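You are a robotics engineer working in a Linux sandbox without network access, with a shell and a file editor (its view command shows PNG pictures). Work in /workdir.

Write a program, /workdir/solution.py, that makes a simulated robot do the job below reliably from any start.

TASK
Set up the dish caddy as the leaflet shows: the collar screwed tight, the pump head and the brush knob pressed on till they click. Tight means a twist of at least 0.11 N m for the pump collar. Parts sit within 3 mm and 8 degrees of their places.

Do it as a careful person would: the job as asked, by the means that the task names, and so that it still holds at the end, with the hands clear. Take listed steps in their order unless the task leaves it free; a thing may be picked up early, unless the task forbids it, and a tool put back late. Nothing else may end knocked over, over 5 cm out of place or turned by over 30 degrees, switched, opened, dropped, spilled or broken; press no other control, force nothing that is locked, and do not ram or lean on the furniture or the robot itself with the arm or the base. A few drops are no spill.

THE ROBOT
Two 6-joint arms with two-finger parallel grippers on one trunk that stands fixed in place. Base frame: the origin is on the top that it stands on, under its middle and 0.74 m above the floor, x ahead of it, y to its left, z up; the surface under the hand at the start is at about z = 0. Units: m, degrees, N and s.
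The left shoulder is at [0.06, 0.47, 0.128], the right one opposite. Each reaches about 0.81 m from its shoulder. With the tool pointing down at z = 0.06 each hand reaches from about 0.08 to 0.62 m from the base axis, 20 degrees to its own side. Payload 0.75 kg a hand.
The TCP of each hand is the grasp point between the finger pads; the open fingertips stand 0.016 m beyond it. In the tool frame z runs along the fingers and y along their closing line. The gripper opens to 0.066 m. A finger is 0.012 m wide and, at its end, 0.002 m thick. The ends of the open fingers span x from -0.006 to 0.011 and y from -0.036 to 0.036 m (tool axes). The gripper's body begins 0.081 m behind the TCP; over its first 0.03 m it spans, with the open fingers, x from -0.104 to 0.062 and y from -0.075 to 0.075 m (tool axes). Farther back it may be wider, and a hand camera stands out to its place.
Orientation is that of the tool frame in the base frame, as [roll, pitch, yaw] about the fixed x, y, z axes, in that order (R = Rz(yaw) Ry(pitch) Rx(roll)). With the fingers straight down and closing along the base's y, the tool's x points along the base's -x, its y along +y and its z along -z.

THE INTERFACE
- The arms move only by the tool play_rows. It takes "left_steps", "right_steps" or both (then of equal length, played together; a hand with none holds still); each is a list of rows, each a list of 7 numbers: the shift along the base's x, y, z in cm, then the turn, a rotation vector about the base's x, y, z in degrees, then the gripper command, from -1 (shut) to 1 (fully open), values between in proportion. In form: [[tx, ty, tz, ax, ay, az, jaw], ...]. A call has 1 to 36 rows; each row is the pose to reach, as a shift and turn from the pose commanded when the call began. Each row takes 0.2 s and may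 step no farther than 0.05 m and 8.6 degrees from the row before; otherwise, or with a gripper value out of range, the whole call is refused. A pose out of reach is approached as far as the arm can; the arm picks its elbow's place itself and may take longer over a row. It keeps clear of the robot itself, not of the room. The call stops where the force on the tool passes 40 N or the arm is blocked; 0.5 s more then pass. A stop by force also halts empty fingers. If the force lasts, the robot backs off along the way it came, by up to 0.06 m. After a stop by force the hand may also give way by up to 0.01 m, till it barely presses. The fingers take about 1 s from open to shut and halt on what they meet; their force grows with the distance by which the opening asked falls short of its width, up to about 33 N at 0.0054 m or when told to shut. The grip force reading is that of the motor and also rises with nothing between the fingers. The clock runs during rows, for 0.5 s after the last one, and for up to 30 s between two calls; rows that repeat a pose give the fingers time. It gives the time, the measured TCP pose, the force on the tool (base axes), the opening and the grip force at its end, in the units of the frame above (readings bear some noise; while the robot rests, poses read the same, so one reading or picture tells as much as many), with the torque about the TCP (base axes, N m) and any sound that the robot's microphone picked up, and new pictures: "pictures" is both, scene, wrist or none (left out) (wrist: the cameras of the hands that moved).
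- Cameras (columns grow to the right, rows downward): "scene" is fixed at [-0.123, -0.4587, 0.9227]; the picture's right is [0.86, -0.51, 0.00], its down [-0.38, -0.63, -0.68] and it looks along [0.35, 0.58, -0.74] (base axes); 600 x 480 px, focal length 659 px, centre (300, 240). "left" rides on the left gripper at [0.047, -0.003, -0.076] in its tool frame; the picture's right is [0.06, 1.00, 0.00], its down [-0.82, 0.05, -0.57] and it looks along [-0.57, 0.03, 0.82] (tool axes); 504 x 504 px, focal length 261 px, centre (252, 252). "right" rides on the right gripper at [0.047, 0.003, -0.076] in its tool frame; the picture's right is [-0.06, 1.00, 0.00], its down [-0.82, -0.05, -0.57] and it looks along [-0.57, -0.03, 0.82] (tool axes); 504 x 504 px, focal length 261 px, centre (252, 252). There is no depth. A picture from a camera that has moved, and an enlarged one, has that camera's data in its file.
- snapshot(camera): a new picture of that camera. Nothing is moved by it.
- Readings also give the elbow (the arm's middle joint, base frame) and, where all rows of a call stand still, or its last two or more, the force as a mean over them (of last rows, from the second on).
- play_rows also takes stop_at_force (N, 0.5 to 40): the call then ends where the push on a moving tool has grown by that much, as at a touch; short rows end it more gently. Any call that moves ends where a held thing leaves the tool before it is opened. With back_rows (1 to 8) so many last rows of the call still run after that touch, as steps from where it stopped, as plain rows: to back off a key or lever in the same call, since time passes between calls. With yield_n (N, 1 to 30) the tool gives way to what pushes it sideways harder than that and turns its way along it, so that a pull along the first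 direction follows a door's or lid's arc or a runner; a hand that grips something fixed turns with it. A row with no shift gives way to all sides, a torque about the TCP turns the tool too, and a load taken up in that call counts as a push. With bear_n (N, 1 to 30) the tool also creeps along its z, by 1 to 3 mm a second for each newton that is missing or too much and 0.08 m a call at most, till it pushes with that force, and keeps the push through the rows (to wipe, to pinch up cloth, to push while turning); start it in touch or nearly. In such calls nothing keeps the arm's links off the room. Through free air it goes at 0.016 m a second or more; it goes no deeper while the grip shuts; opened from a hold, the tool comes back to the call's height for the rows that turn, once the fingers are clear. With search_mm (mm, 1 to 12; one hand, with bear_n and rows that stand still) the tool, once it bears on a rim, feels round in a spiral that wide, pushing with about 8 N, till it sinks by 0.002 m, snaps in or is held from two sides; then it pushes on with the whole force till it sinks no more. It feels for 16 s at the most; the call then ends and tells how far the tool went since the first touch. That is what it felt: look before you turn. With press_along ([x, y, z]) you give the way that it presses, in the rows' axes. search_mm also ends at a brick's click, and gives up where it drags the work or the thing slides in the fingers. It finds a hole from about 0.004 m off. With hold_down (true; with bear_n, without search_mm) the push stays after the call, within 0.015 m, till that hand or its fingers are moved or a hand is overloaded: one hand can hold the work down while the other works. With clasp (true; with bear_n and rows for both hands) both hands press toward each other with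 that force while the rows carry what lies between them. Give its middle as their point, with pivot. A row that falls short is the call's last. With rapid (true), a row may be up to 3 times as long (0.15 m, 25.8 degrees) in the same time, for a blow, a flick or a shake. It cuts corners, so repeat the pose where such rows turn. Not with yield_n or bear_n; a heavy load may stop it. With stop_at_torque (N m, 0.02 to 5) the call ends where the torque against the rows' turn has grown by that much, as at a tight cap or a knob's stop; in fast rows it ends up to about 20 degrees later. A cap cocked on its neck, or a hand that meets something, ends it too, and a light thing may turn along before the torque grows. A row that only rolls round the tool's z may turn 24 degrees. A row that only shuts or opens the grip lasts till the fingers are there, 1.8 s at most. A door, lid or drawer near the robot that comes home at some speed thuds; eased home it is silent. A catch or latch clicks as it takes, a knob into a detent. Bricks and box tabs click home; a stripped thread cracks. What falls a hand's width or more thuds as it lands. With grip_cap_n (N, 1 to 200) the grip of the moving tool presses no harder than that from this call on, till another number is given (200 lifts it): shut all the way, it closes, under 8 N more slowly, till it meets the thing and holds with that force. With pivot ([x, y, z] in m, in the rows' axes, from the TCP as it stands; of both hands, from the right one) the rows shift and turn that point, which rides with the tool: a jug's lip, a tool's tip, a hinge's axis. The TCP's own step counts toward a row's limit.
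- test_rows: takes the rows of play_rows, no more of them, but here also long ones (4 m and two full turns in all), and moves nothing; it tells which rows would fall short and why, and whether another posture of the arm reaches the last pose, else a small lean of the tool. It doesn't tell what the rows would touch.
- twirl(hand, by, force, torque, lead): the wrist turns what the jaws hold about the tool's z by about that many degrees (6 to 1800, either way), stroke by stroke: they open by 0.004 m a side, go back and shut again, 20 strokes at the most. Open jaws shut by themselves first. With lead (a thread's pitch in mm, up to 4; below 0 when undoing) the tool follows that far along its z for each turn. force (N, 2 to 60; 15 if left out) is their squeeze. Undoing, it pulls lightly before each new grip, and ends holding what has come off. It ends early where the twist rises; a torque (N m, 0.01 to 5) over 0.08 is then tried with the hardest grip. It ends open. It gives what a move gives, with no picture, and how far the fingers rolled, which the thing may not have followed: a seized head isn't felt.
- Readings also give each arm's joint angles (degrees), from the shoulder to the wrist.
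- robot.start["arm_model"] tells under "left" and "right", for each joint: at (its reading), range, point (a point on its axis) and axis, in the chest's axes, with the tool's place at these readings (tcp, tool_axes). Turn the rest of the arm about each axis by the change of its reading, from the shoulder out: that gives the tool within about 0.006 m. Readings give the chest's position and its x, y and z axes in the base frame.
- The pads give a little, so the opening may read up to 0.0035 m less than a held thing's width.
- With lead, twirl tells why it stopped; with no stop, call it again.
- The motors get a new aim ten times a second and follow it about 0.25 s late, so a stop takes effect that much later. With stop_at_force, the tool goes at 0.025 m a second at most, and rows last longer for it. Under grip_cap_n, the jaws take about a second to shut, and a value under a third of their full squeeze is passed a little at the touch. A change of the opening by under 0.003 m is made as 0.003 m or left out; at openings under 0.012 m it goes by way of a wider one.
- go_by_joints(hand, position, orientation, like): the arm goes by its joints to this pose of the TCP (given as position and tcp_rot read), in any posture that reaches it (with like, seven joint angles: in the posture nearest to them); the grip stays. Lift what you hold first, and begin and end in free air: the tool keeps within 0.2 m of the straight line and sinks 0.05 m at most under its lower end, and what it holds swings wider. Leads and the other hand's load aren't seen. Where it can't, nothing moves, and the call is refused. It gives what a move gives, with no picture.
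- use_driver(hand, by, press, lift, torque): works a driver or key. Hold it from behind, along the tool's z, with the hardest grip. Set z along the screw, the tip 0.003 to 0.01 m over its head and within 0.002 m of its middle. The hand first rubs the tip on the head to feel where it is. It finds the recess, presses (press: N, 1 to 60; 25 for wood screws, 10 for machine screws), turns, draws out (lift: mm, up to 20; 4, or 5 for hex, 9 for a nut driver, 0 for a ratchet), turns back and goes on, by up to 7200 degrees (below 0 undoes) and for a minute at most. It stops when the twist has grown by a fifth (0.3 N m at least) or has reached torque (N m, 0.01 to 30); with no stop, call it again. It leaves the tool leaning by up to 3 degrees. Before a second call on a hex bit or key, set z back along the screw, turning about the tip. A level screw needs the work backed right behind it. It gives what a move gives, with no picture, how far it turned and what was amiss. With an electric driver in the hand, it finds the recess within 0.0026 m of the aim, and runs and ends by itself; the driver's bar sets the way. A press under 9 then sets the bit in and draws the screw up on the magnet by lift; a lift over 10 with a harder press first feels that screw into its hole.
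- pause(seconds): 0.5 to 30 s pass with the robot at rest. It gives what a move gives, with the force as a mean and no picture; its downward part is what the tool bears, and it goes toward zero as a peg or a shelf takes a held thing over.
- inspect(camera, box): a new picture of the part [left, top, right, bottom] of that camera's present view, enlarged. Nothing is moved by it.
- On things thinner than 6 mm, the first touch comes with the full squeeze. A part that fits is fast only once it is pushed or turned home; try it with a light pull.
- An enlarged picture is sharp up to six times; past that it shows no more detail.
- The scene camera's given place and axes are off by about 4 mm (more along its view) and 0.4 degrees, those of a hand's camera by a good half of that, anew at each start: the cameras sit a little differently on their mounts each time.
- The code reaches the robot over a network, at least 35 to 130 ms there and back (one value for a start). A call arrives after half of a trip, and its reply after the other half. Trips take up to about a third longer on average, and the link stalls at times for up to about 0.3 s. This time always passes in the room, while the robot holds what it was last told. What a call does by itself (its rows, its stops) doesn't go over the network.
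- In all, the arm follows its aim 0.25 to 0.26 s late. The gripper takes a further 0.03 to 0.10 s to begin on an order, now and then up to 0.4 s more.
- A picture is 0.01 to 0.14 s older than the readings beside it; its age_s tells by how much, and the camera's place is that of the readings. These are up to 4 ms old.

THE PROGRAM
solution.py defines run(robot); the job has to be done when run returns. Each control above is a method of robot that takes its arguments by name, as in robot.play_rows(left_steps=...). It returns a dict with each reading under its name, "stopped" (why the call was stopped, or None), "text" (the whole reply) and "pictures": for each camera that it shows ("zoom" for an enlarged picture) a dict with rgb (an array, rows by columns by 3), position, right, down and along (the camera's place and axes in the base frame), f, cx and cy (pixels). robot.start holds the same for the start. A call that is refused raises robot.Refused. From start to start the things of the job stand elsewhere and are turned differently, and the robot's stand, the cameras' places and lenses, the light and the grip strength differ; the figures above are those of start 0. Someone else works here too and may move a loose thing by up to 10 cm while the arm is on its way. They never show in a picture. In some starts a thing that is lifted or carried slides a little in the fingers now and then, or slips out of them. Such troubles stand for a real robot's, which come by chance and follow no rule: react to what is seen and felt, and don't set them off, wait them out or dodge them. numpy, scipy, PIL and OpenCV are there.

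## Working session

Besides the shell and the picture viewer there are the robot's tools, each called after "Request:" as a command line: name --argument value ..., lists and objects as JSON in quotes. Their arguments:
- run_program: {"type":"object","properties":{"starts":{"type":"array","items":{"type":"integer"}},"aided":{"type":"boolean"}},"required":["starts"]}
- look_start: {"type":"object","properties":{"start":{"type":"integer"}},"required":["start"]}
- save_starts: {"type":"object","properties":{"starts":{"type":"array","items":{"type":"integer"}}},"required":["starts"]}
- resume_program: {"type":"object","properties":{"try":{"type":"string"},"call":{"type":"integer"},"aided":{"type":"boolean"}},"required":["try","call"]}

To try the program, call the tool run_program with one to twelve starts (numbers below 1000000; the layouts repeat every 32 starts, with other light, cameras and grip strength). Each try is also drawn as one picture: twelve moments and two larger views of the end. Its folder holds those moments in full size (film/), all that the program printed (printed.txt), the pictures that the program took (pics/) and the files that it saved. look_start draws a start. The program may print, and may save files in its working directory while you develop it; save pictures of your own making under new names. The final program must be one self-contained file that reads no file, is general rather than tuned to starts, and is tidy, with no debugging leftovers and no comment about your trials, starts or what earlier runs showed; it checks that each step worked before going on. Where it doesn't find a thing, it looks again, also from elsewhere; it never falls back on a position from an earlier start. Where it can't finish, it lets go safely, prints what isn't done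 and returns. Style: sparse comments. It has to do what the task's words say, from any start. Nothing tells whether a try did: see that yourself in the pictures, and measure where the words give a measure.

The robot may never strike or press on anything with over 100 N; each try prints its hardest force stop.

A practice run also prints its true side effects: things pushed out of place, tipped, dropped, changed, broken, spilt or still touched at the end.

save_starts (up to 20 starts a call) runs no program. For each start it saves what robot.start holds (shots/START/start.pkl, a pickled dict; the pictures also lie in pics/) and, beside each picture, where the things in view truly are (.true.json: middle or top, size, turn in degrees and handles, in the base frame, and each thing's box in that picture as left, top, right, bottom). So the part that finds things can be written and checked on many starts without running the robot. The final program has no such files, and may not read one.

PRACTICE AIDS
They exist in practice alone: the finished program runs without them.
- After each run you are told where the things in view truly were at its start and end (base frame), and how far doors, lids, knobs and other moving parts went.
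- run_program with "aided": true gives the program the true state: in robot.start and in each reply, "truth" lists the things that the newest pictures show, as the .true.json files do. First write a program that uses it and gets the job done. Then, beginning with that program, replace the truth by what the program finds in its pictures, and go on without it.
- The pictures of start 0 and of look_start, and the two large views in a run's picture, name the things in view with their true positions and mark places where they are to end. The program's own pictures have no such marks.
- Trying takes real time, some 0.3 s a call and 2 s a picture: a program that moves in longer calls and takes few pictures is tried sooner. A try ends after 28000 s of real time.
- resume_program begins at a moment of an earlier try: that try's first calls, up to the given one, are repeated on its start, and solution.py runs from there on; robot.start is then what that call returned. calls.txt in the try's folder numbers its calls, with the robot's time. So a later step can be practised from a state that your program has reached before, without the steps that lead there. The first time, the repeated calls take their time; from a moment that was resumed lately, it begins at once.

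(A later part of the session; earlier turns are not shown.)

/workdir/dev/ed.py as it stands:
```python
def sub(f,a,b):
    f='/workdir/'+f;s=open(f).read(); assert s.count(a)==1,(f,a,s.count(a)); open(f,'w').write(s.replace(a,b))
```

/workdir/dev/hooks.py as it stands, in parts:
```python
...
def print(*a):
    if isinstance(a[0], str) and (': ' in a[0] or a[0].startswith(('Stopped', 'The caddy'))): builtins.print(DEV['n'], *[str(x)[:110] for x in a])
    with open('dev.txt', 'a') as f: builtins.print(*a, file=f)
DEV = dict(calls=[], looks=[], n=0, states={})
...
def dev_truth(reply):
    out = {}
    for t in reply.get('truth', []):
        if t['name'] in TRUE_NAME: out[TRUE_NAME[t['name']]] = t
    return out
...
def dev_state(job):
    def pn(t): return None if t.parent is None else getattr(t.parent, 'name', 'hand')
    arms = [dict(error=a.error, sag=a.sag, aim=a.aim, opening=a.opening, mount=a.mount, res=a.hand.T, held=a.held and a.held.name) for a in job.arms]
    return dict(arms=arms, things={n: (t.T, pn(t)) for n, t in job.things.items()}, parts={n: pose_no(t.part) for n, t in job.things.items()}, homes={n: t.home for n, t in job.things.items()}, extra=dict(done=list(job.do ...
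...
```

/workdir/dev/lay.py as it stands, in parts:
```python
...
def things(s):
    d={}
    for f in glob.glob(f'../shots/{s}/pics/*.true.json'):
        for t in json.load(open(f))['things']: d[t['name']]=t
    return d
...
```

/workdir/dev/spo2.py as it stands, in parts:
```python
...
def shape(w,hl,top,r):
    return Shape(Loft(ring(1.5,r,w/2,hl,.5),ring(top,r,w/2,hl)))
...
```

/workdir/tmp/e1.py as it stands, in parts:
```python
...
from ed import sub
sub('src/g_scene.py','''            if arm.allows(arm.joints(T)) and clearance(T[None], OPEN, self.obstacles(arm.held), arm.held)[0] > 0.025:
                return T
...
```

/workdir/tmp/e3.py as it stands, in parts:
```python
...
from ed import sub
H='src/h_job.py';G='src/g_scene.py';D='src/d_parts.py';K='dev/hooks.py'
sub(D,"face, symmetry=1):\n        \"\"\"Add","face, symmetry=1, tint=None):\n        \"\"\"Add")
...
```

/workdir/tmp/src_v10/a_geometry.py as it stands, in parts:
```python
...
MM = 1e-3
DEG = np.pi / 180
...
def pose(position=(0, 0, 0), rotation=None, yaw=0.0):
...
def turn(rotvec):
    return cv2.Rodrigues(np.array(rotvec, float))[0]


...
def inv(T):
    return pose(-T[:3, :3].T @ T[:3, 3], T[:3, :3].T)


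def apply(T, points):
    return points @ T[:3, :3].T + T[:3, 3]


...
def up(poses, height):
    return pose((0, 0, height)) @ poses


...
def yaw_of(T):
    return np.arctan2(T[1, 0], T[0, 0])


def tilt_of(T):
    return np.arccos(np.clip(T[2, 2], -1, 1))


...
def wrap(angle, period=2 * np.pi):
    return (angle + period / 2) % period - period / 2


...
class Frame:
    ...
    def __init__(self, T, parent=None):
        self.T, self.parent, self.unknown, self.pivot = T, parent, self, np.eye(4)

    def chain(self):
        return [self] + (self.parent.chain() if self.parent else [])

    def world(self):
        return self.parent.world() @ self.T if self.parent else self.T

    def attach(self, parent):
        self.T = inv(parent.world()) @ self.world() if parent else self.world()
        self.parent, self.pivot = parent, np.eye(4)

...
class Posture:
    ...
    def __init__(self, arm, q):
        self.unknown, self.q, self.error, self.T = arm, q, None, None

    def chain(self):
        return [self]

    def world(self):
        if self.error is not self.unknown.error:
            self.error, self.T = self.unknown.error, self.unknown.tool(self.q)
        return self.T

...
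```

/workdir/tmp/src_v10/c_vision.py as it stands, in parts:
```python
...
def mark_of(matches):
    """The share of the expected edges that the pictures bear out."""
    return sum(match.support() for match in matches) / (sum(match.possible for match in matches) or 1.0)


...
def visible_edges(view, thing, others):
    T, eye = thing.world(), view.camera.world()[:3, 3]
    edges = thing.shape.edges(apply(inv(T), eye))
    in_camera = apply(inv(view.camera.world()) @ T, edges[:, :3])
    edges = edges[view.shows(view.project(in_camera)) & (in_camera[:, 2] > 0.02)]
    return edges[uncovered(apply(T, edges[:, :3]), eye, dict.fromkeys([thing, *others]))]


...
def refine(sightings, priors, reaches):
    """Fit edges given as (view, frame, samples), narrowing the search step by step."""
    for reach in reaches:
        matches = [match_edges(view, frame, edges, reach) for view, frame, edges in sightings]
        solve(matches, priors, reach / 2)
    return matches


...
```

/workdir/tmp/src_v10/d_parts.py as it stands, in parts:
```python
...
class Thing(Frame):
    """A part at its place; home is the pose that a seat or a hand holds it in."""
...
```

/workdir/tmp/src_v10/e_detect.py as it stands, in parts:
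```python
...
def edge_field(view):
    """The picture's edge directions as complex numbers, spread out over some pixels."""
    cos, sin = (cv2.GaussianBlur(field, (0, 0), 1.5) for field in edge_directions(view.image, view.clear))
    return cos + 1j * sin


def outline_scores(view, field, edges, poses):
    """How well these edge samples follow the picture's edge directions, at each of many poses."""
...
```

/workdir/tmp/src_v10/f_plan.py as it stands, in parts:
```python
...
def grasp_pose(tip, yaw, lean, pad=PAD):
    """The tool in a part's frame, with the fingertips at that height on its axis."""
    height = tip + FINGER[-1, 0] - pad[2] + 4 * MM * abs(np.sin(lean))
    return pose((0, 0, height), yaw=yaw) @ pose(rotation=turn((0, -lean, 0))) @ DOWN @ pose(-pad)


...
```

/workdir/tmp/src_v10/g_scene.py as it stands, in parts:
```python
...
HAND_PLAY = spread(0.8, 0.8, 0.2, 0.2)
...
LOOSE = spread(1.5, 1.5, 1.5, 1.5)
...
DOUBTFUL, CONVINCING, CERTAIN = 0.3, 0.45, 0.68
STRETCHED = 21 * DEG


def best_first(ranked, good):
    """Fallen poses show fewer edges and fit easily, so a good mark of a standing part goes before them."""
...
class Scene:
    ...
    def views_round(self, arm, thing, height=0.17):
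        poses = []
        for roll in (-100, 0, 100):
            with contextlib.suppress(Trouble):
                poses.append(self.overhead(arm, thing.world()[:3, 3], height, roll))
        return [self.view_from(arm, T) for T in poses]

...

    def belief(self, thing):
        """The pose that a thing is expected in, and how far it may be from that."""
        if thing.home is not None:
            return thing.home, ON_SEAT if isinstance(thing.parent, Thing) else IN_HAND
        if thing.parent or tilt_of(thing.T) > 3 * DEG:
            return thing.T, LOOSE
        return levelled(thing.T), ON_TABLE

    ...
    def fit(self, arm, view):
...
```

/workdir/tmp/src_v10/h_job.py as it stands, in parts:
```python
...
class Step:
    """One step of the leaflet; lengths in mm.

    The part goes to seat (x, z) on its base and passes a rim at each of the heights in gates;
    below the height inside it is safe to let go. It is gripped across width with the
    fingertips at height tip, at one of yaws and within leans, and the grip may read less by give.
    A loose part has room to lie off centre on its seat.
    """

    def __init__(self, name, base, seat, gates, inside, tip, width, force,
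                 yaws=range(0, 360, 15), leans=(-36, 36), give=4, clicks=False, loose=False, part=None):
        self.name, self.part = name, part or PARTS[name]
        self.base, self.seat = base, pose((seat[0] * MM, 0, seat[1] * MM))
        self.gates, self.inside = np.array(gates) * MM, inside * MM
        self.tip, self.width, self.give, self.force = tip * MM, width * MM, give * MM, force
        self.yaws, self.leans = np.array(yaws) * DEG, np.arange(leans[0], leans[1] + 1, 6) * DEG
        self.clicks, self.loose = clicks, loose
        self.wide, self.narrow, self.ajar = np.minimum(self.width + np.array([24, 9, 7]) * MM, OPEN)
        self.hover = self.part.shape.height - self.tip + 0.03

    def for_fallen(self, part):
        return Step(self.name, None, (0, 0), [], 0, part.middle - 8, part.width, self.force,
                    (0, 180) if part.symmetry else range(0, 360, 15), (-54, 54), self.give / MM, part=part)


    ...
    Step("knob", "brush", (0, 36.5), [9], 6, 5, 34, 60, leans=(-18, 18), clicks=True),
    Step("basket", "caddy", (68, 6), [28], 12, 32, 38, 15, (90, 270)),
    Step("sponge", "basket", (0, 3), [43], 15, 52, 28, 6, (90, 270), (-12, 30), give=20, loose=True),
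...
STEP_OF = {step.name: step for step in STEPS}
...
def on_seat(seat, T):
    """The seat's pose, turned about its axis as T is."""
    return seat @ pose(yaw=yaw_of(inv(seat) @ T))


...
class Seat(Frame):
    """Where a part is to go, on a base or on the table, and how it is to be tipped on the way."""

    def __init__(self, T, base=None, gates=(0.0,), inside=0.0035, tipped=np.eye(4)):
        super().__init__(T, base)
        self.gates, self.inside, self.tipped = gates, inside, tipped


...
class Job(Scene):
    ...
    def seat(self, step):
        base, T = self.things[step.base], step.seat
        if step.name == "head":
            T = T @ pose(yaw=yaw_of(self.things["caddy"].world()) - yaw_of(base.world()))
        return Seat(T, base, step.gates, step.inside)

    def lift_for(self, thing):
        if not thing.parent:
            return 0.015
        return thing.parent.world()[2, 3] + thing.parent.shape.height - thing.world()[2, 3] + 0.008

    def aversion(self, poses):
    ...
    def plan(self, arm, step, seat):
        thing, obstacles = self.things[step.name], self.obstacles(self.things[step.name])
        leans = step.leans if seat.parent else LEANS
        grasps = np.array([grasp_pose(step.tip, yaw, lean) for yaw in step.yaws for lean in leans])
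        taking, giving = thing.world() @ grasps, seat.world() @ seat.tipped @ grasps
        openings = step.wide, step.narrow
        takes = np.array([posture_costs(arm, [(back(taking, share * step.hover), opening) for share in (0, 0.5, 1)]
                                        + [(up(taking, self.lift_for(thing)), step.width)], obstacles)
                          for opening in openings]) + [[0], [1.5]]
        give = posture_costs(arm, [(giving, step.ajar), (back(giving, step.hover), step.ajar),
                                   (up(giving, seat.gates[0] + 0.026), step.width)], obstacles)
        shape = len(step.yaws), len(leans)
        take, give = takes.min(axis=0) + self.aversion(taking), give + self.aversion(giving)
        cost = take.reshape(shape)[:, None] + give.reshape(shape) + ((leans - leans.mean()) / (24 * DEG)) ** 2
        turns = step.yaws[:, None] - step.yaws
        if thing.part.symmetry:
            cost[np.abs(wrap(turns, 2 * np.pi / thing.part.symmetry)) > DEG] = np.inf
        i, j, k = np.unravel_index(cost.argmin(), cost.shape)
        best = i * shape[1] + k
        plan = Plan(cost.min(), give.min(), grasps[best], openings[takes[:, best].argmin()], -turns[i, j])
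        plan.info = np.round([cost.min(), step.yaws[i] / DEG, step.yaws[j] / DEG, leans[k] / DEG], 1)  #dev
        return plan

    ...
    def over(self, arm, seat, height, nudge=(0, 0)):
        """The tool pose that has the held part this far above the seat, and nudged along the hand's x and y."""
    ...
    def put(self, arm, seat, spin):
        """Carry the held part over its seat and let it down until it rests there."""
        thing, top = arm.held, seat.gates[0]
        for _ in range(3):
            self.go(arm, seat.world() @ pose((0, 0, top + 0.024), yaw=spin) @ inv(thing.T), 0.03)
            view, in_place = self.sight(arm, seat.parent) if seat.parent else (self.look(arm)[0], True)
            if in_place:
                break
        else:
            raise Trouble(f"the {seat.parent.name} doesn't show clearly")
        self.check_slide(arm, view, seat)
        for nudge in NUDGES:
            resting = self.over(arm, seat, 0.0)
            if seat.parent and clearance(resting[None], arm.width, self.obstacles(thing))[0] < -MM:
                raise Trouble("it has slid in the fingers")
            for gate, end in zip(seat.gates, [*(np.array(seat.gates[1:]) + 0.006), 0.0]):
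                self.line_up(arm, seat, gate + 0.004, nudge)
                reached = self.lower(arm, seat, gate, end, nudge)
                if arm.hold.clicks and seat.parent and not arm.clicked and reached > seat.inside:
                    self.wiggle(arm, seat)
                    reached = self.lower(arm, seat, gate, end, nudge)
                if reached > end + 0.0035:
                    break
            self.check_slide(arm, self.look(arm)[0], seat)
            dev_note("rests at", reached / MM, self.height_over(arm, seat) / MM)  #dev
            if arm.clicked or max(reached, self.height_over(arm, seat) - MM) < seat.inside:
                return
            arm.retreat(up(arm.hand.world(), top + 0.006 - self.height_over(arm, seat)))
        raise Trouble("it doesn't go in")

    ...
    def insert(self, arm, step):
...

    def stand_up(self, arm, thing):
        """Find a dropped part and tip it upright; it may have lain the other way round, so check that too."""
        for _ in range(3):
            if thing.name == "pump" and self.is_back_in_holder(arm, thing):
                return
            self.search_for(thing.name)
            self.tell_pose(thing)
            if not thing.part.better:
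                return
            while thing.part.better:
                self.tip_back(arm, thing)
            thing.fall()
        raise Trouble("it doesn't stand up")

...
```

Request:
run_program --starts '[333,338,236,320]' --aided true

```text
start 333: the program ran to its end; ended at 538 s after 264 calls; force stops 0; side effects: none; picture: runs/046_start333/film.png
truly, at the start (base frame, m): stoneware caddy middle [0.301, 0.098, 0.017], turned 83.0 degrees; amber soap bottle middle [0.027, 0.302, 0.052], turned -110.0 degrees; soap pump middle [0.226, 0.325, 0.068], turned -71.0 degrees; drip cup middle [0.32, 0.28, 0.013], turned -19.0 degrees; pot brush middle [0.058, 0.119, 0.023], turned -112.0 degrees; sponge basket middle [0.1, -0.047, 0.023], turned -8.0 degrees; dry orange sponge middle [0.4, 0.208, 0.036], turned 164.0 degrees; pump collar middle [0.178, 0.181, 0.008], turned -126.0 degrees; pump head middle [0.219, 0.26, 0.009], turned -79.0 degrees; brush knob middle [0.282, -0.049, 0.014], turned -165.0 degrees; bean hopper middle [0.215, -0.165, 0.017], turned -90.0 degrees; burr shaft middle [0.365, -0.18, 0.052], turned -90.0 degrees; knurled grind nut middle [0.3, -0.17, 0.005], turned -90.0 degrees; wooden pump holder middle [0.226, 0.325, 0.023], turned -71.0 degrees; dish caddy leaflet middle [0.543, 0.155, 0.133], turned -88.0 degrees; mill case middle [0.315, -0.29, 0.037], turned -90.0 degrees
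truly, at the end (base frame, m): stoneware caddy middle [0.301, 0.098, 0.017], turned 83.0 degrees; amber soap bottle middle [0.027, 0.302, 0.052], turned -110.0 degrees; soap pump middle [0.226, 0.325, 0.068], turned -71.0 degrees; drip cup middle [0.344, 0.337, 0.013], turned 15.0 degrees; pot brush middle [0.058, 0.119, 0.023], turned -112.0 degrees; sponge basket middle [0.161, 0.056, 0.023], turned 14.0 degrees; dry orange sponge middle [0.4, 0.208, 0.036], turned 164.0 degrees; pump collar middle [0.178, 0.181, 0.008], turned -126.0 degrees; pump head middle [0.219, 0.26, 0.009], turned -79.0 degrees; brush knob middle [0.282, -0.049, 0.014], turned -165.0 degrees; wooden pump holder middle [0.226, 0.325, 0.023], turned -71.0 degrees; dish caddy leaflet middle [0.543, 0.155, 0.133], turned -88.0 degrees; burr ring middle [0.355, -0.415, 0.012], turned -90.0 degrees; shaft bridge middle [0.275, -0.42, 0.008], turned -90.0 degrees; mill case middle [0.315, -0.29, 0.037], turned -90.0 degrees; coarse strainer middle [0.25, 0.67, 0.019], turned -90.0 degrees
b32/15 -1 0 -0 0 | b32/33 -0 5 -0 0 | b20/15 -1 0 -0 0 | c16/15 0 -0 0 -0 | b32/15 -0 0 -0 0 | b32/33 -0 0 -0 0 | b20/15 -1 0 -0 5 | c16/15 0 -0 0 -0 |

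start 338: the program ran to its end; ended at 886 s after 354 calls; force stops 0; side effects: none; picture: runs/046_start338/film.png
truly, at the start (base frame, m): stoneware caddy middle [0.404, 0.138, 0.017], turned -111.0 degrees; amber soap bottle middle [0.345, 0.434, 0.052], turned -36.0 degrees; soap pump middle [0.335, 0.331, 0.068], turned -115.0 degrees; drip cup middle [0.256, 0.451, 0.013], turned 108.0 degrees; pot brush middle [0.299, -0.015, 0.023], turned 118.0 degrees; sponge basket middle [0.148, 0.028, 0.023], turned 176.0 degrees; dry orange sponge middle [0.427, -0.015, 0.036], turned 73.0 degrees; pump collar middle [0.106, 0.223, 0.008], turned -112.0 degrees; pump head middle [0.234, 0.17, 0.009], turned -65.0 degrees; brush knob middle [0.274, 0.101, 0.014], turned -30.0 degrees; wooden pump holder middle [0.335, 0.331, 0.023], turned -115.0 degrees; bean hopper middle [0.265, -0.115, 0.017], turned -90.0 degrees; knurled grind nut middle [0.35, -0.12, 0.005], turned -90.0 degrees; burr shaft middle [0.415, -0.13, 0.052], turned -90.0 degrees; mill case middle [0.365, -0.24, 0.037], turned -90.0 degrees; grounds drawer middle [0.245, -0.242, 0.018], turned 0.0 degrees
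truly, at the end (base frame, m): stoneware caddy middle [0.404, 0.138, 0.017], turned -111.0 degrees; amber soap bottle middle [0.345, 0.434, 0.052], turned -36.0 degrees; soap pump middle [0.335, 0.331, 0.068], turned -115.0 degrees; drip cup middle [0.317, 0.178, 0.013], turned 31.0 degrees; pot brush middle [0.299, -0.015, 0.023], turned 118.0 degrees; sponge basket middle [0.137, 0.099, 0.023], turned -168.0 degrees; dry orange sponge middle [0.427, -0.015, 0.036], turned 73.0 degrees; pump collar middle [0.106, 0.223, 0.008], turned -112.0 degrees; pump head middle [0.234, 0.17, 0.009], turned -65.0 degrees; brush knob middle [0.274, 0.101, 0.014], turned -30.0 degrees; wooden pump holder middle [0.335, 0.331, 0.023], turned -115.0 degrees; dish caddy leaflet middle [0.609, 0.221, 0.133], turned -91.0 degrees; bean hopper middle [0.265, -0.115, 0.017], turned -90.0 degrees; knurled grind nut middle [0.35, -0.12, 0.005], turned -90.0 degrees; mill crank middle [0.255, -0.377, 0.019], turned -90.0 degrees; shaft bridge middle [0.325, -0.37, 0.008], turned -90.0 degrees
b32/15 -0 0 6 6 | b32/33 -0 5 5 [stopped in row 13 (left hand): the held thing left the tool;] | b20/15 [out of reach] | c16/15 0 -0 0 -0 | b32/15 [stopped in row 1 (left hand): the held thing left the tool; ] | b32/33 -0 0 -0 0 | b20/15 -0 0 2 0 | c16/15 0 -0 0 -0 |

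start 236: the program ran to its end; ended at 566 s after 280 calls; force stops 0; side effects: none; picture: runs/046_start236/film.png
truly, at the start (base frame, m): stoneware caddy middle [0.339, 0.142, 0.017], turned 8.0 degrees; amber soap bottle middle [0.374, 0.302, 0.052], turned 114.0 degrees; soap pump middle [0.235, 0.376, 0.068], turned -100.0 degrees; drip cup middle [0.38, 0.411, 0.013], turned 60.0 degrees; pot brush middle [0.139, 0.194, 0.023], turned -112.0 degrees; sponge basket middle [0.316, 0.021, 0.023], turned 177.0 degrees; dry orange sponge middle [0.365, -0.078, 0.036], turned 108.0 degrees; pump collar middle [0.289, 0.25, 0.008], turned 105.0 degrees; pump head middle [0.139, 0.327, 0.009], turned -95.0 degrees; brush knob middle [0.172, -0.052, 0.014], turned 145.0 degrees; burr ring middle [0.355, -0.415, 0.012], turned -90.0 degrees; shaft bridge middle [0.275, -0.42, 0.008], turned -90.0 degrees; mill case middle [0.315, -0.29, 0.037], turned -90.0 degrees; mill crank middle [0.205, -0.427, 0.019], turned -90.0 degrees; coffee mill leaflet middle [0.564, -0.29, 0.133], turned -90.0 degrees; grounds drawer middle [0.195, -0.292, 0.018], turned 0.0 degrees
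truly, at the end (base frame, m): stoneware caddy middle [0.339, 0.142, 0.017], turned 8.0 degrees; amber soap bottle middle [0.374, 0.302, 0.052], turned 114.0 degrees; soap pump middle [0.235, 0.376, 0.068], turned -100.0 degrees; drip cup middle [0.402, 0.477, 0.013], turned 11.0 degrees; pot brush middle [0.139, 0.194, 0.023], turned -112.0 degrees; sponge basket middle [0.139, 0.077, 0.023], turned -169.0 degrees; pump collar middle [0.289, 0.25, 0.008], turned 105.0 degrees; pump head middle [0.139, 0.327, 0.009], turned -95.0 degrees; brush knob middle [0.172, -0.052, 0.014], turned 145.0 degrees; wooden pump holder middle [0.235, 0.376, 0.023], turned -100.0 degrees; coarse strainer middle [0.25, 0.67, 0.019], turned -90.0 degrees; burr ring middle [0.355, -0.415, 0.012], turned -90.0 degrees; shaft bridge middle [0.275, -0.42, 0.008], turned -90.0 degrees; mill crank middle [0.205, -0.427, 0.019], turned -90.0 degrees; mill case middle [0.315, -0.29, 0.037], turned -90.0 degrees; dish caddy leaflet middle [0.564, 0.16, 0.133], turned -90.0 degrees
b32/15 -0 0 -0 0 | b32/33 -0 4 -0 0 | b20/15 -0 0 -0 0 | c16/15 0 -0 0 -0 | b32/15 -0 10r-5 -2r5 4 | b32/33 -0 0 -0 0 | b20/15 -0 0 -0 4 | c16/15 0 -0 0 -0 |

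start 320: the program ran to its end; ended at 545 s after 279 calls; force stops 0; side effects: none; picture: runs/046_start320/film.png
truly, at the start (base frame, m): stoneware caddy middle [0.341, 0.173, 0.017], turned -99.0 degrees; amber soap bottle middle [0.367, 0.381, 0.052], turned -152.0 degrees; soap pump middle [0.241, 0.318, 0.068], turned -87.0 degrees; drip cup middle [0.45, 0.041, 0.013], turned -90.0 degrees; pot brush middle [0.19, 0.078, 0.023], turned 93.0 degrees; sponge basket middle [0.204, -0.063, 0.023], turned -106.0 degrees; dry orange sponge middle [0.359, 0.012, 0.036], turned -25.0 degrees; pump collar middle [0.449, 0.34, 0.008], turned -163.0 degrees; pump head middle [0.229, 0.159, 0.009], turned -87.0 degrees; brush knob middle [0.462, -0.088, 0.014], turned 104.0 degrees; burr ring middle [0.405, -0.415, 0.012], turned -90.0 degrees; shaft bridge middle [0.325, -0.42, 0.008], turned -90.0 degrees; mill case middle [0.365, -0.29, 0.037], turned -90.0 degrees; coffee mill leaflet middle [0.614, -0.29, 0.133], turned -90.0 degrees; grounds drawer middle [0.245, -0.292, 0.018], turned 0.0 degrees; wooden pump holder middle [0.241, 0.318, 0.023], turned -87.0 degrees
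truly, at the end (base frame, m): stoneware caddy middle [0.341, 0.173, 0.017], turned -99.0 degrees; amber soap bottle middle [0.367, 0.381, 0.052], turned -152.0 degrees; soap pump middle [0.241, 0.318, 0.068], turned -87.0 degrees; drip cup middle [0.12, 0.058, 0.013], turned -149.0 degrees; pot brush middle [0.19, 0.078, 0.023], turned 93.0 degrees; sponge basket middle [0.12, 0.16, 0.023], turned -169.0 degrees; dry orange sponge middle [0.359, 0.012, 0.036], turned -25.0 degrees; pump collar middle [0.449, 0.34, 0.008], turned -163.0 degrees; brush knob middle [0.462, -0.088, 0.014], turned 104.0 degrees; bean hopper middle [0.265, -0.165, 0.017], turned -90.0 degrees; wooden pump holder middle [0.241, 0.318, 0.023], turned -87.0 degrees; mill crank middle [0.255, -0.427, 0.019], turned -90.0 degrees; shaft bridge middle [0.325, -0.42, 0.008], turned -90.0 degrees; burr ring middle [0.405, -0.415, 0.012], turned -90.0 degrees; mill case middle [0.365, -0.29, 0.037], turned -90.0 degrees; knurled grind nut middle [0.35, -0.17, 0.005], turned -90.0 degrees
b32/15 -0 0 -0 3 | b32/33 -0 0 -0 0 | b20/15 5 0 -0 0 | c16/15 0 -0 3 -0 | b32/15 -0 0 -0 0 | b32/33 -0 0 3 0 | b20/15 -0 0 -0 0 | c16/15 0 0 -0 0 |
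```

```bash
cd /workdir && cat src/e_detect.py; grep -n "^def \|^class \|    def " src/a_geometry.py src/c_vision.py; sed -n '/^def visible_edges/,/^def /p;/^def refine/,/^def /p;/^def mark_of/,/^def /p' src/c_vision.py; sed -n '/^def levelled/,/^def /p' src/a_geometry.py
```

```text
from d_parts import *  #dev


# --------------------------------------------------------------- detection

ABOVE = np.array([0, 0, 10.0])


class Stencil:
    """The outline and the footprint of a part, seen from straight above."""

    def __init__(self, part):
        self.part, self.reach, shape = part, part.shape.radius, part.shape
        self.cell = 3 * MM if part.name == "caddy" else 1.5 * MM
        edges = shape.edges(ABOVE)
        x, y, z, dx, dy, _, weights = edges[~shape.hides(edges[:, :3], ABOVE)].T
        self.points, self.angles = np.c_[x, y], np.arctan2(dx, -dy)
        self.weights = weights * np.exp(-((z - part.face) / 0.008) ** 2) * np.hypot(dx, dy)
        cells = grid((0, 0), (self.reach, self.reach), self.cell, -MM).reshape(-1, 3)
        self.footprint = cells[shape.hides(cells, ABOVE), :2]
        count = int(2 * np.pi * self.reach / (3 * self.cell) / part.symmetry) if part.symmetry else 1
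        self.yaws = np.arange(count) * 2 * np.pi / count / max(part.symmetry, 1)

    def kernel(self, points, values, yaw):
        half = int(self.reach / self.cell) + 2
        x, y = np.round(points @ pose(yaw=yaw)[:2, :2].T / self.cell).astype(int).T + half
        kernel = np.zeros((2 * half + 1, 2 * half + 1), np.float32)
        np.add.at(kernel, (y, x), values)
        return kernel

    def search(self, view, centre, half):
        """The poses in this patch of the table where the part fits best."""
        cells = grid(centre, np.add(half, self.reach), self.cell, self.part.face)
        pixels = view.pixels(cells)
        seen = view.shows(pixels) & (np.linalg.norm(cells - view.camera.world()[:3, 3], axis=2) < view.range)
        likeness = (self.part.likeness(view.colours(pixels)) * seen).astype(np.float32)
        likely = cv2.blur(likeness, (7, 7)) > 0.4
        if not likely.any():
            return []
        border = int(2 * self.reach / self.cell)
        window = tuple(slice(max(k.min() - border, 0), k.max() + border) for k in np.nonzero(likely))
        cells, pixels, seen, likeness = cells[window], pixels[window], seen[window], likeness[window]
        fields = edge_directions(view.sample(pixels), seen)
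        best, best_yaw = np.zeros(seen.shape, np.float32), np.zeros(seen.shape)
        for yaw in self.yaws:
            angles = 2 * (self.angles + yaw)
            outline = sum(correlate(field, self.kernel(self.points, self.weights * wave(angles), yaw))
                          for field, wave in zip(fields, (np.cos, np.sin))) / self.weights.sum()
            score = outline * correlate(likeness, self.kernel(self.footprint, 1 / len(self.footprint), yaw))
            best_yaw[score > best] = yaw
            best = np.maximum(best, score)
        best *= np.all(np.abs(cells[..., :2] - centre) <= half, axis=2)
        peaks = np.argwhere((best == ndimage.maximum_filter(best, 9)) & (best > max(0.04, 0.4 * best.max())))
        peaks = sorted(map(tuple, peaks), key=lambda k: -best[k])[:3]
        return [pose((*cells[k][:2], 0), yaw=best_yaw[k]) for k in peaks]

    def colour_fit(self, view, T, others=()):
        """How well the colour agrees where nothing covers the part, and what share of it is in the picture."""
        cells = self.footprint[::len(self.footprint) // 150 + 1]
        points = apply(T, np.c_[cells, np.full(len(cells), self.part.face)])
        pixels = view.pixels(points)
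        seen = view.shows(pixels)
        likeness = self.part.likeness(view.colours(pixels[None])[0])
        free = seen & uncovered(points, view.camera.world()[:3, 3], others)
        return likeness[free].sum() / max(free.sum(), seen.sum() / 3, 1), seen.mean()


def correlate(image, kernel):
    return cv2.filter2D(image, -1, kernel, borderType=cv2.BORDER_CONSTANT)


def edge_directions(image, seen):
    """Cosine and sine of twice the gradient's direction, fading out on faint edges."""
    dx, dy = (cv2.Sobel(image, -1, *order) / 8 for order in ((1, 0), (0, 1)))
    xx, yy, xy = (dx * dx).sum(axis=2), (dy * dy).sum(axis=2), (dx * dy).sum(axis=2)
    scale = cv2.erode(seen.astype(np.float32), np.ones((3, 3))) / (xx + yy + 80)
    return [cv2.GaussianBlur(field * scale, (0, 0), 0.7) for field in (xx - yy, 2 * xy)]


def edge_field(view):
    """The picture's edge directions as complex numbers, spread out over some pixels."""
    cos, sin = (cv2.GaussianBlur(field, (0, 0), 1.5) for field in edge_directions(view.image, view.clear))
    return cos + 1j * sin


def outline_scores(view, field, edges, poses):
    """How well these edge samples follow the picture's edge directions, at each of many poses."""
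    T = np.swapaxes(inv(view.camera.world()) @ poses, 1, 2)
    pixels, beyond = (view.project((edges[:, :3] + edges[:, 3:6] * step) @ T[:, :3, :3] + T[:, 3:, :3])
                      for step in (0, 1e-4))
    x, y = np.moveaxis(np.clip(pixels + 0.5, 0, np.array(field.shape[::-1]) - 1).astype(int), -1, 0)
    along = unit(beyond - pixels) @ (1, -1j)
    return -(field[y, x] * along ** 2).real @ edges[:, 6] / np.sqrt(edges[:, 6].sum() + 1)


stencil_of = functools.lru_cache(maxsize=None)(Stencil)


def judge(view, thing, others):
    """Fit a supposed thing to the picture; returns how well it agrees and how much of it shows."""
    stencil = stencil_of(thing.part)
    seen = stencil.colour_fit(view, thing.world())[1]
    if seen < 0.3:
        return 0.0, 0.0
    edges = visible_edges(view, thing, others)
    if len(edges) < 12:
        return 0.0, 0.0
    size = view.f * 0.004 / np.linalg.norm(thing.world()[:3, 3] - view.camera.world()[:3, 3])
    matches = refine([(view, thing, edges)], {thing: (thing.T, spread(4, 2, 0.5, 6))},
                     (size + 1.5, size / 2 + 1.5, 2))
    return mark_of(matches) * np.sqrt(stencil.colour_fit(view, thing.world(), others)[0]), seen
src/a_geometry.py:23:def pose(position=(0, 0, 0), rotation=None, yaw=0.0):
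src/a_geometry.py:33:def turn(rotvec):
src/a_geometry.py:37:def rotvec_of(R):
src/a_geometry.py:41:def inv(T):
src/a_geometry.py:45:def apply(T, points):
src/a_geometry.py:49:def twist(v):
src/a_geometry.py:53:def untwist(T):
src/a_geometry.py:57:def shifted(T, by):
src/a_geometry.py:61:def up(poses, height):
src/a_geometry.py:65:def back(poses, distance):
src/a_geometry.py:69:def yaw_of(T):
src/a_geometry.py:73:def tilt_of(T):
src/a_geometry.py:77:def levelled(T):
src/a_geometry.py:81:def wrap(angle, period=2 * np.pi):
src/a_geometry.py:85:def unit(v):
src/a_geometry.py:89:def spread(xy, z, tilt, yaw):
src/a_geometry.py:94:class Frame:
src/a_geometry.py:97:    def __init__(self, T, parent=None):
src/a_geometry.py:100:    def chain(self):
src/a_geometry.py:103:    def world(self):
src/a_geometry.py:106:    def attach(self, parent):
src/a_geometry.py:110:    def sensitivity(self):
src/a_geometry.py:114:    def deviation(self, mean):
src/a_geometry.py:117:    def correct(self, step):
src/a_geometry.py:121:class Posture:
src/a_geometry.py:124:    def __init__(self, arm, q):
src/a_geometry.py:127:    def chain(self):
src/a_geometry.py:130:    def world(self):
src/a_geometry.py:135:    def sensitivity(self):
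src/a_geometry.py:139:def ring(z, radius, hx=None, hy=None, edge=1.0):
src/a_geometry.py:144:class Loft:
src/a_geometry.py:149:    def __init__(self, *rings, at=(0, 0), hole=False, sides=1.0):
src/a_geometry.py:153:    def distance(self, points):
src/a_geometry.py:162:    def rim(self, index, step):
src/a_geometry.py:175:    def limbs(self, eye, step):
src/a_geometry.py:196:def segment(a, b, n, weight=1.0):
src/a_geometry.py:202:class Shape:
src/a_geometry.py:206:    def __init__(self, *lofts, step=2.0):
src/a_geometry.py:216:    def distance(self, points):
src/a_geometry.py:219:    def hides(self, points, eye):
src/a_geometry.py:235:    def edges(self, eye):
src/a_geometry.py:239:class Tumbled:
src/a_geometry.py:242:    def __init__(self, shape, rotation, point):
src/a_geometry.py:248:    def distance(self, points):
src/a_geometry.py:251:    def hides(self, points, eye):
src/a_geometry.py:254:    def edges(self, eye):
src/c_vision.py:13:def grid(centre, half, cell, z):
src/c_vision.py:18:class View:
src/c_vision.py:21:    def __init__(self, picture, camera, opening=None):
src/c_vision.py:32:    def mask_fingers(self):
src/c_vision.py:41:    def project(self, points):
src/c_vision.py:44:    def pixels(self, points):
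src/c_vision.py:47:    def shows(self, pixels):
src/c_vision.py:52:    def dazzled(self, pixels):
src/c_vision.py:55:    def sample(self, pixels):
src/c_vision.py:60:    def colours(self, pixels):
src/c_vision.py:66:    def table_grey(self):
src/c_vision.py:72:    def normals(self, T, edges):
src/c_vision.py:77:    def slopes(self, pixels, normal, offsets):
src/c_vision.py:85:def peak(strength, score, offsets):
src/c_vision.py:95:class Match:
src/c_vision.py:98:    def __init__(self, view, frame, edges, targets, normal, weight):
src/c_vision.py:102:    def residuals(self):
src/c_vision.py:106:    def linearise(self, columns, size):
src/c_vision.py:118:    def support(self):
src/c_vision.py:123:def mark_of(matches):
src/c_vision.py:128:def uncovered(points, eye, things):
src/c_vision.py:136:def visible_edges(view, thing, others):
src/c_vision.py:144:def match_edges(view, frame, edges, reach):
src/c_vision.py:155:def solve(matches, priors, scale, rounds=2):
src/c_vision.py:173:def refine(sightings, priors, reaches):
src/c_vision.py:181:def placement(picture):
src/c_vision.py:186:def finger_edges(opening):
src/c_vision.py:197:def find_mount(pictures, nominal):
def mark_of(matches):
    """The share of the expected edges that the pictures bear out."""
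    return sum(match.support() for match in matches) / (sum(match.possible for match in matches) or 1.0)


def uncovered(points, eye, things):
def visible_edges(view, thing, others):
    T, eye = thing.world(), view.camera.world()[:3, 3]
    edges = thing.shape.edges(apply(inv(T), eye))
    in_camera = apply(inv(view.camera.world()) @ T, edges[:, :3])
    edges = edges[view.shows(view.project(in_camera)) & (in_camera[:, 2] > 0.02)]
    return edges[uncovered(apply(T, edges[:, :3]), eye, dict.fromkeys([thing, *others]))]


def match_edges(view, frame, edges, reach):
def refine(sightings, priors, reaches):
    """Fit edges given as (view, frame, samples), narrowing the search step by step."""
    for reach in reaches:
        matches = [match_edges(view, frame, edges, reach) for view, frame, edges in sightings]
        solve(matches, priors, reach / 2)
    return matches


def placement(picture):
def levelled(T):
    return pose((*T[:2, 3], 0), yaw=yaw_of(T))


def wrap(angle, period=2 * np.pi):
```

```bash
cd /workdir && cat dev/ed.py && python3 - <<'EOF'
import sys; sys.path.insert(0,'dev')
from ed import sub
f='src/h_job.py'
sub(f,'''    fingertips at height tip, at one of yaws and within leans, and the grip may read less by give.
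    A loose part has room to lie off centre on its seat.
''','''    fingertips at height tip, at one of yaws and within leans, and the grip may read less by give.
    Where the fingers can't follow it to its seat, it is left to slide the last drop by itself.
    A loose part has room to lie off centre on its seat.
''')
sub(f,'''leans=(-36, 36), give=4, clicks=False, loose=False, part=None):''','''leans=(-36, 36), give=4, drop=0, clicks=False, loose=False, part=None):''')
sub(f,'''        self.gates, self.inside = np.array(gates) * MM, inside * MM
''','''        self.gates, self.inside, self.drop = np.array(gates) * MM, inside * MM, drop * MM
''')
sub(f,'''[28], 12, 32, 38, 15, (90, 270)),''','''[28], 15, 22, 38, 15, (90, 270), drop=10),''')
sub(f,'''gates=(0.0,), inside=0.0035, tipped=np.eye(4)):
        super().__init__(T, base)
        self.gates, self.inside, self.tipped = gates, inside, tipped
''','''gates=(0.0,), inside=0.0035, drop=0.0, tipped=np.eye(4)):
        super().__init__(T, base)
        self.gates, self.inside, self.drop, self.tipped = gates, inside, drop, tipped
''')
sub(f,'''Seat(T, base, step.gates, step.inside)''','''Seat(T, base, step.gates, step.inside, step.drop)''')
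sub(f,'''        return thing.parent.world()[2, 3] + thing.parent.shape.height - thing.world()[2, 3] + 0.008
''','''        lowest_point = apply(thing.world(), thing.shape.skin)[:, 2].min()
        return thing.parent.world()[2, 3] + thing.parent.shape.height - lowest_point + 0.009
''')
sub(f,'''        grasps = np.array([grasp_pose(step.tip, yaw, lean) for yaw in step.yaws for lean in leans])
        taking, giving = thing.world() @ grasps, seat.world() @ seat.tipped @ grasps
''','''        tip = step.tip + step.drop if thing.parent else step.tip
        grasps = np.array([grasp_pose(tip, yaw, lean) for yaw in step.yaws for lean in leans])
        taking, giving = thing.world() @ grasps, up(seat.world() @ seat.tipped @ grasps, seat.drop)
''')
sub(f,'''resting = self.over(arm, seat, 0.0)''','''resting = self.over(arm, seat, seat.drop)''')
sub(f,'''+ 0.006), 0.0]):''','''+ 0.006), seat.drop]):''')
sub(f,'''    def stand_up(self, arm, thing):
        """Find a dropped part and tip it upright; it may have lain the other way round, so check that too."""
        for _ in range(3):
''','''    def is_on_base(self, arm, step):
        """Whether a dropped part has come down on its seat, straight or not; it is then entered there."""
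        thing, seat = self.things[step.name], self.seat(step)
        if np.linalg.norm((thing.world() - seat.world())[:2, 3]) > 0.07:
            return False
        trial = Thing(step.part, on_seat(seat.T, inv(seat.parent.world()) @ thing.world()), seat.parent)
        if step.part.symmetry:
            trial.T = trial.T @ pose(yaw=-wrap(yaw_of(inv(seat.T) @ trial.T), 2 * np.pi / step.part.symmetry))
        views = self.views_round(arm, seat, seat.world()[2, 3] + seat.gates[0] + trial.shape.height + 0.09)
        if self.perch(views, trial, seat.gates[0]) < CONVINCING + 0.1:
            return False
        thing.part = step.part
        thing.attach(seat.parent)
        thing.T = trial.T
        return True

    def stand_up(self, arm, thing):
        """Find a dropped part and tip it upright; it may have lain the other way round, so check that too."""
        if thing.dropped and self.is_on_base(arm, STEP_OF[thing.name]):
            return
        for _ in range(3):
''')
f='src/g_scene.py'
sub(f,'''    def belief(self, thing):''','''    def perch(self, views, thing, rim):
        """Fit a supposed thing anywhere between its seat and tipped on a rim that far above; returns its mark."""
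        others = [other for other in self.things.values() if other.name != thing.name]
        for view in views:
            family = [other for other in others if thing.chain()[-1] in other.chain()]
            refine(self.sightings(view, family), {view.camera.parent: (np.eye(4), HAND_PLAY)}, (8, 6, 4, 2))
        seated, fields, found = thing.T, [edge_field(view) for view in views], []
        nearby = np.array([pose(shift) for shift in itertools.product(*[np.linspace(-6, 6, 5) * MM] * 2,
                                                                      np.linspace(-rim, rim, 3) / 9)])
        for height, tip in itertools.product(np.linspace(0, rim, 4), TIPS):
            thing.T = up(seated @ tip, height)
            poses = thing.parent.world() @ nearby @ thing.T
            scores = sum(outline_scores(view, field, visible_edges(view, thing, others), poses)
                         for view, field in zip(views, fields))
            found.append((np.max(scores), nearby[np.argmax(scores)] @ thing.T))
        fits = []
        for _, T in sorted(found, key=lambda entry: -entry[0])[:12]:
            thing.T = T
            for reaches in ((6, 4), (3, 2)):
                sightings = [(view, thing, visible_edges(view, thing, others)) for view in views]
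                matches = refine([entry for entry in sightings if len(entry[2]) > 8], {thing: (T, 3 * LOOSE)}, reaches)
            fits.append((mark_of(matches) * ((thing.T - seated)[2, 3] > -0.003), thing.T))
        mark, thing.T = max(fits, key=lambda fit: fit[0])
        dev_perch(self, views, thing, seated, rim, fits)  #dev
        return mark

    def belief(self, thing):''')
sub(f,'''STRETCHED = 21 * DEG
''','''STRETCHED = 21 * DEG
TIPS = [np.eye(4)] + [pose(rotation=turn(np.array([np.cos(way), np.sin(way), 0]) * tilt))
                      for way in np.arange(0, 360, 45) * DEG for tilt in np.arange(6, 43, 6) * DEG]
''')
open('dev/hooks.py','a').write('''

def dev_perch(job, views, thing, seated, rim, fits):
    tr = dev_truth(job.left.reply); o = ''
    if thing.name in tr and 'caddy' in tr:
        est = apply(thing.world(), np.array([0, 0, {'basket': .023, 'cup': .013, 'brush': .023, 'sponge': .036, 'bottle': .052}.get(thing.name, 0)])) - job.things['caddy'].world()[:3, 3]
        o = f"err {(est - tr[thing.name]['centre'] + (*tr['caddy']['centre'][:2], 0)) / MM} tilt {tilt_of(thing.world()) / DEG:.0f}/{tr[thing.name]['tilt']}"
    print(DEV['n'], 'perch', thing.name, [round(100 * m) for m, _ in fits], (thing.T - seated)[:3, 3] / MM, o)
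    DEV['perch'] = f"m{100 * max(m for m, _ in fits):.0f} {o}"
    pickle.dump(dict(views=[(v.rgb if hasattr(v, 'rgb') else None, v.camera.world()) for v in views], state=dev_state(job), n=DEV['n'], name=thing.name, seated=seated, rim=rim, truth=tr), open(f"perch{DEV['n']}.pkl", 'wb'))
''')
EOF
sed -n 13,84p src/c_vision.py; sed -n 140,180p src/c_vision.py; sed -n 200,258p src/a_geometry.py; cat dev/draw.py
```

```text
def sub(f,a,b):
    f='/workdir/'+f;s=open(f).read(); assert s.count(a)==1,(f,a,s.count(a)); open(f,'w').write(s.replace(a,b))
def grid(centre, half, cell, z):
    x, y = (c + np.arange(-round(h / cell), round(h / cell) + 1) * cell for c, h in zip(centre, half))
    return np.stack(np.meshgrid(x, y, [z]), axis=-1)[:, :, 0]


class View:
    """A picture and the frame of its camera."""

    def __init__(self, picture, camera, opening=None):
        self.rgb, self.f, self.camera = picture["rgb"], picture["f"], camera
        self.centre = np.array([picture["cx"], picture["cy"]]) - 0.5
        self.image = cv2.GaussianBlur(self.rgb.astype(np.float32), (0, 0), 0.6)
        self.opening, self.range = opening, 1.6 if opening is None else 0.62
        self.clear = np.ones(self.rgb.shape[:2], np.uint8)
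        if opening is not None:
            self.mask_fingers()
        self.grey = self.table_grey()
        self.glare = cv2.erode(self.image.min(axis=2), np.ones((5, 5))) > 232

    def mask_fingers(self):
        self.clear[:] = 1
        for side in (1, -1):
            corners = (FINGER_BULK + (0, self.opening / 2, 0)) * (1, side, 1)
            pixels = self.project(apply(inv(self.camera.T), corners))
            cv2.fillConvexPoly(self.clear, cv2.convexHull(np.round(pixels).astype(np.int32)), 0)
        margin = 2 * int(1.5 + self.f / 260) + 1
        self.clear = cv2.erode(self.clear, np.ones((margin, margin), np.uint8))

    def project(self, points):
        return points[..., :2] / np.maximum(points[..., 2:], 1e-3) * self.f + self.centre

    def pixels(self, points):
        return self.project(apply(inv(self.camera.world()), points))

    def shows(self, pixels):
        h, w = self.clear.shape
        x, y = np.moveaxis(np.round(np.clip(pixels, 0, (w - 1, h - 1))).astype(int), -1, 0)
        return (x > 2) & (y > 2) & (x < w - 3) & (y < h - 3) & (self.clear[y, x] > 0)

    def dazzled(self, pixels):
        return self.glare[tuple(np.round(pixels).astype(int).T[::-1])]

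    def sample(self, pixels):
        pixels = pixels.astype(np.float32)
        return cv2.remap(self.image, pixels[..., 0], pixels[..., 1], cv2.INTER_CUBIC,
                         borderMode=cv2.BORDER_REPLICATE)

    def colours(self, pixels):
        """Chroma and log brightness, taken against the grey of the table."""
        colour = np.maximum(self.sample(pixels) + 4, 1) / (self.grey + 4)
        total = colour.sum(axis=-1, keepdims=True)
        return np.concatenate([-np.diff(colour, axis=-1) / total, np.log(total / 3)], axis=-1)

    def table_grey(self):
        pixels = self.pixels(grid((0.22, 0.2), (0.24, 0.36), 0.008, 0.0)).reshape(-1, 2)
        colour = self.sample(pixels[None])[0][self.shows(pixels)]
        colour = colour[(np.ptp(colour, axis=1) < 0.2 * colour.max(axis=1)) & (colour.max(axis=1) > 70)]
        return np.median(colour, axis=0) if len(colour) > 20 else np.array([150.0, 148, 140])

    def normals(self, T, edges):
        pixels = self.project(apply(T, edges[:, :3]))
        along = unit(self.project(apply(T, edges[:, :3] + edges[:, 3:6] * 1e-4)) - pixels)
        return pixels, np.c_[along[:, 1], -along[:, 0]]

    def slopes(self, pixels, normal, offsets):
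        """The change of colour across each edge sample, at these offsets along its normal."""
        line = pixels[:, None] + normal[:, None] * offsets[None, :, None]
        along = np.c_[-normal[:, 1], normal[:, 0]][:, None]
        profile = sum(self.sample(line + k * along) for k in (-1.2, 0, 1.2)) / 3
        return profile[:, 2:] - profile[:, :-2], profile[:, 1:-1]


    edges = edges[view.shows(view.project(in_camera)) & (in_camera[:, 2] > 0.02)]
    return edges[uncovered(apply(T, edges[:, :3]), eye, dict.fromkeys([thing, *others]))]


def match_edges(view, frame, edges, reach):
    pixels, normal = view.normals(inv(view.camera.world()) @ frame.world(), edges)
    offsets = np.arange(-np.ceil(reach) - 1, np.ceil(reach) + 1.01, 0.5)
    strength = np.linalg.norm(view.slopes(pixels, normal, offsets)[0], axis=2)
    offsets = offsets[1:-1]
    place, height = peak(strength, np.sqrt(strength) * np.exp(-(offsets / reach) ** 2), offsets)
    targets = pixels + normal * place[:, None]
    weight = edges[:, 6] * np.clip((height - 2) / 10, 0, 1) * view.shows(targets)
    return Match(view, frame, edges, targets, normal, weight)


def solve(matches, priors, scale, rounds=2):
    """Correct the unknowns, each given with its prior mean and spread, so that the matches agree."""
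    stiffness = np.concatenate([sigma for _, sigma in priors.values()]) ** -2.0
    ends = np.cumsum([0] + [len(sigma) for _, sigma in priors.values()])
    columns = {unknown: slice(a, b) for unknown, a, b in zip(priors, ends, ends[1:])}
    for _ in range(rounds):
        H = np.diag(stiffness)
        b = stiffness * np.concatenate([unknown.deviation(mean) for unknown, (mean, _) in priors.items()])
        for match in matches:
            error, J = match.linearise(columns, len(b))
            weight = match.weight / (1 + (error / scale) ** 2) ** 2
            H += J.T @ (J * weight[:, None])
            b += J.T @ (weight * error)
        step = np.linalg.solve(H, -b)
        for unknown, column in columns.items():
            unknown.correct(step[column])


def refine(sightings, priors, reaches):
    """Fit edges given as (view, frame, samples), narrowing the search step by step."""
    for reach in reaches:
        matches = [match_edges(view, frame, edges, reach) for view, frame, edges in sightings]
        solve(matches, priors, reach / 2)
    return matches




class Shape:
    RAY = np.r_[np.arange(1, 40, 1.3), np.arange(40, 130, 3)] * MM
    rest = np.eye(4)

    def __init__(self, *lofts, step=2.0):
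        self.lofts, self.step = lofts, step * MM
        self.solids = [loft for loft in lofts if not loft.hole]
        self.rims = np.vstack([loft.rim(i, self.step) for loft in lofts
                               for i in np.flatnonzero(loft.rings[:, 4])])
        self.skin = np.vstack([loft.rim(i, 3 * self.step)[:, :3] for loft in self.solids
                               for i in range(len(loft.rings))])
        self.height = self.skin[:, 2].max()
        self.radius = np.hypot(*self.skin[:, :2].T).max()

    def distance(self, points):
        return np.min([loft.distance(points) for loft in self.solids], axis=0)

    def hides(self, points, eye):
        """Which of the points this shape covers as seen from eye."""
        middle = np.array([0, 0, self.height / 2])
        size = np.hypot(self.radius, self.height / 2)
        ray = unit(eye - points)
        along = np.sum((middle - points) * ray, axis=1)
        near = np.linalg.norm(points + ray * np.maximum(along, 0)[:, None] - middle, axis=1) < size
        begin = np.maximum(along[near] - size, 0)
        probe = points[near, None] + ray[near, None] * (begin[:, None] + self.RAY)[..., None]
        inside = np.zeros(probe.shape[:2], bool)
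        for loft in self.lofts:
            d = loft.distance(probe)
            inside = inside & (d > 0.15 * MM) if loft.hole else inside | (d < -0.15 * MM)
        near[near] = inside.any(axis=1)
        return near

    def edges(self, eye):
        return np.vstack([self.rims] + [limb for loft in self.lofts for limb in loft.limbs(eye, self.step)])


class Tumbled:
    """A shape that lies turned over on the table, with one of its points above the origin."""

    def __init__(self, shape, rotation, point):
        self.rest = pose((*-rotation[:2] @ point, -(shape.skin @ rotation[2]).min()), rotation)
        self.shape, self.upright, self.skin = shape, inv(self.rest), apply(self.rest, shape.skin)
        self.height = self.skin[:, 2].max()
        self.radius = np.hypot(*self.skin[:, :2].T).max()

    def distance(self, points):
        return self.shape.distance(apply(self.upright, points))

    def hides(self, points, eye):
        return self.shape.hides(apply(self.upright, points), apply(self.upright, eye))

    def edges(self, eye):
        edges = self.shape.edges(apply(self.upright, eye))
        return np.c_[apply(self.rest, edges[:, :3]), edges[:, 3:6] @ self.rest[:3, :3].T, edges[:, 6]]
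import sys,pickle,json,glob;sys.path.insert(0,'/workdir/src');sys.path.insert(0,'/workdir/dev')
from g_scene import *
from PIL import Image
from mont import mont
np.set_printoptions(precision=2,suppress=True,linewidth=200)
def pose_by_no(n, k): return PARTS[n].poses[min(k - (n == 'pump'),len(PARTS[n].poses)-1)] if k else PARTS[n]
def looks(run):
    L=pickle.load(open(f'/workdir/runs/{run}/log.pkl','rb'))
    pics={}
    for f in glob.glob(f'/workdir/runs/{run}/pics/*.json'):
        if 'true' in f: continue
        j=json.load(open(f));pics[tuple(np.round(j['position'],4))+tuple(np.round(j['right'],3))]=f,j
    return L,pics
def picture(run,L,n,side='left'):
    off=L['n']-(len(L['calls'])-1)
    p=dict(L['calls'][n-off][2]['pictures'][side]);best=None
    for f in glob.glob(f'/workdir/runs/{run}/pics/*_{side}.json'):
        j=json.load(open(f));k=int(f.split('/')[-1][:3])
        d=np.abs(np.r_[np.subtract(j['position'],p['position']),np.subtract(j['right'],p['right'])]).sum()+1e-5*abs(k-n)
        if best is None or d<best[0]: best=d,f
    p['rgb']=np.array(Image.open(best[1].replace('.json','.png')).convert('RGB'));return p
def view_of(run,L,lk):
    hand=Frame(lk['hand']);v=View(picture(run,L,lk['n'],lk['side']),Frame(lk['mount'],hand),lk['width'])
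    return v,{n:Thing(pose_by_no(n,lk.get('parts',{}).get(n,0)),T) for n,T in lk['things'].items()}
def overlay(v,things,s=2,mask=True):
    im=cv2.resize(v.rgb,None,fx=s,fy=s,interpolation=cv2.INTER_CUBIC)
    if mask:
        cs,_=cv2.findContours(cv2.resize(v.clear,None,fx=s,fy=s),cv2.RETR_LIST,cv2.CHAIN_APPROX_NONE);cv2.drawContours(im,cs,-1,(255,255,0),1)
    for t in things.values():
        e=visible_edges(v,t,things.values())
        for p in v.pixels(apply(t.world(),e[:,:3])): cv2.circle(im,tuple(np.round((p+.5)*s-.5).astype(int)),1,(255,0,0),-1)
    return im
if __name__=='__main__':
    run=sys.argv[1];L=pickle.load(open(f'/workdir/runs/{run}/log.pkl','rb'));ims=[]
    for n in map(int,sys.argv[2:]):
        lk=min(L['looks'],key=lambda l:abs(l['n']-n));im=overlay(*view_of(run,L,lk));cv2.putText(im,str(lk['n']),(5,30),0,1,(0,0,255),2);ims.append(im)
    mont(ims,'/workdir/tmp/m.png',min(len(ims),3 if len(ims)>4 else 2),(.5 if len(ims)>4 else .7) if len(ims)>1 else 1)
```

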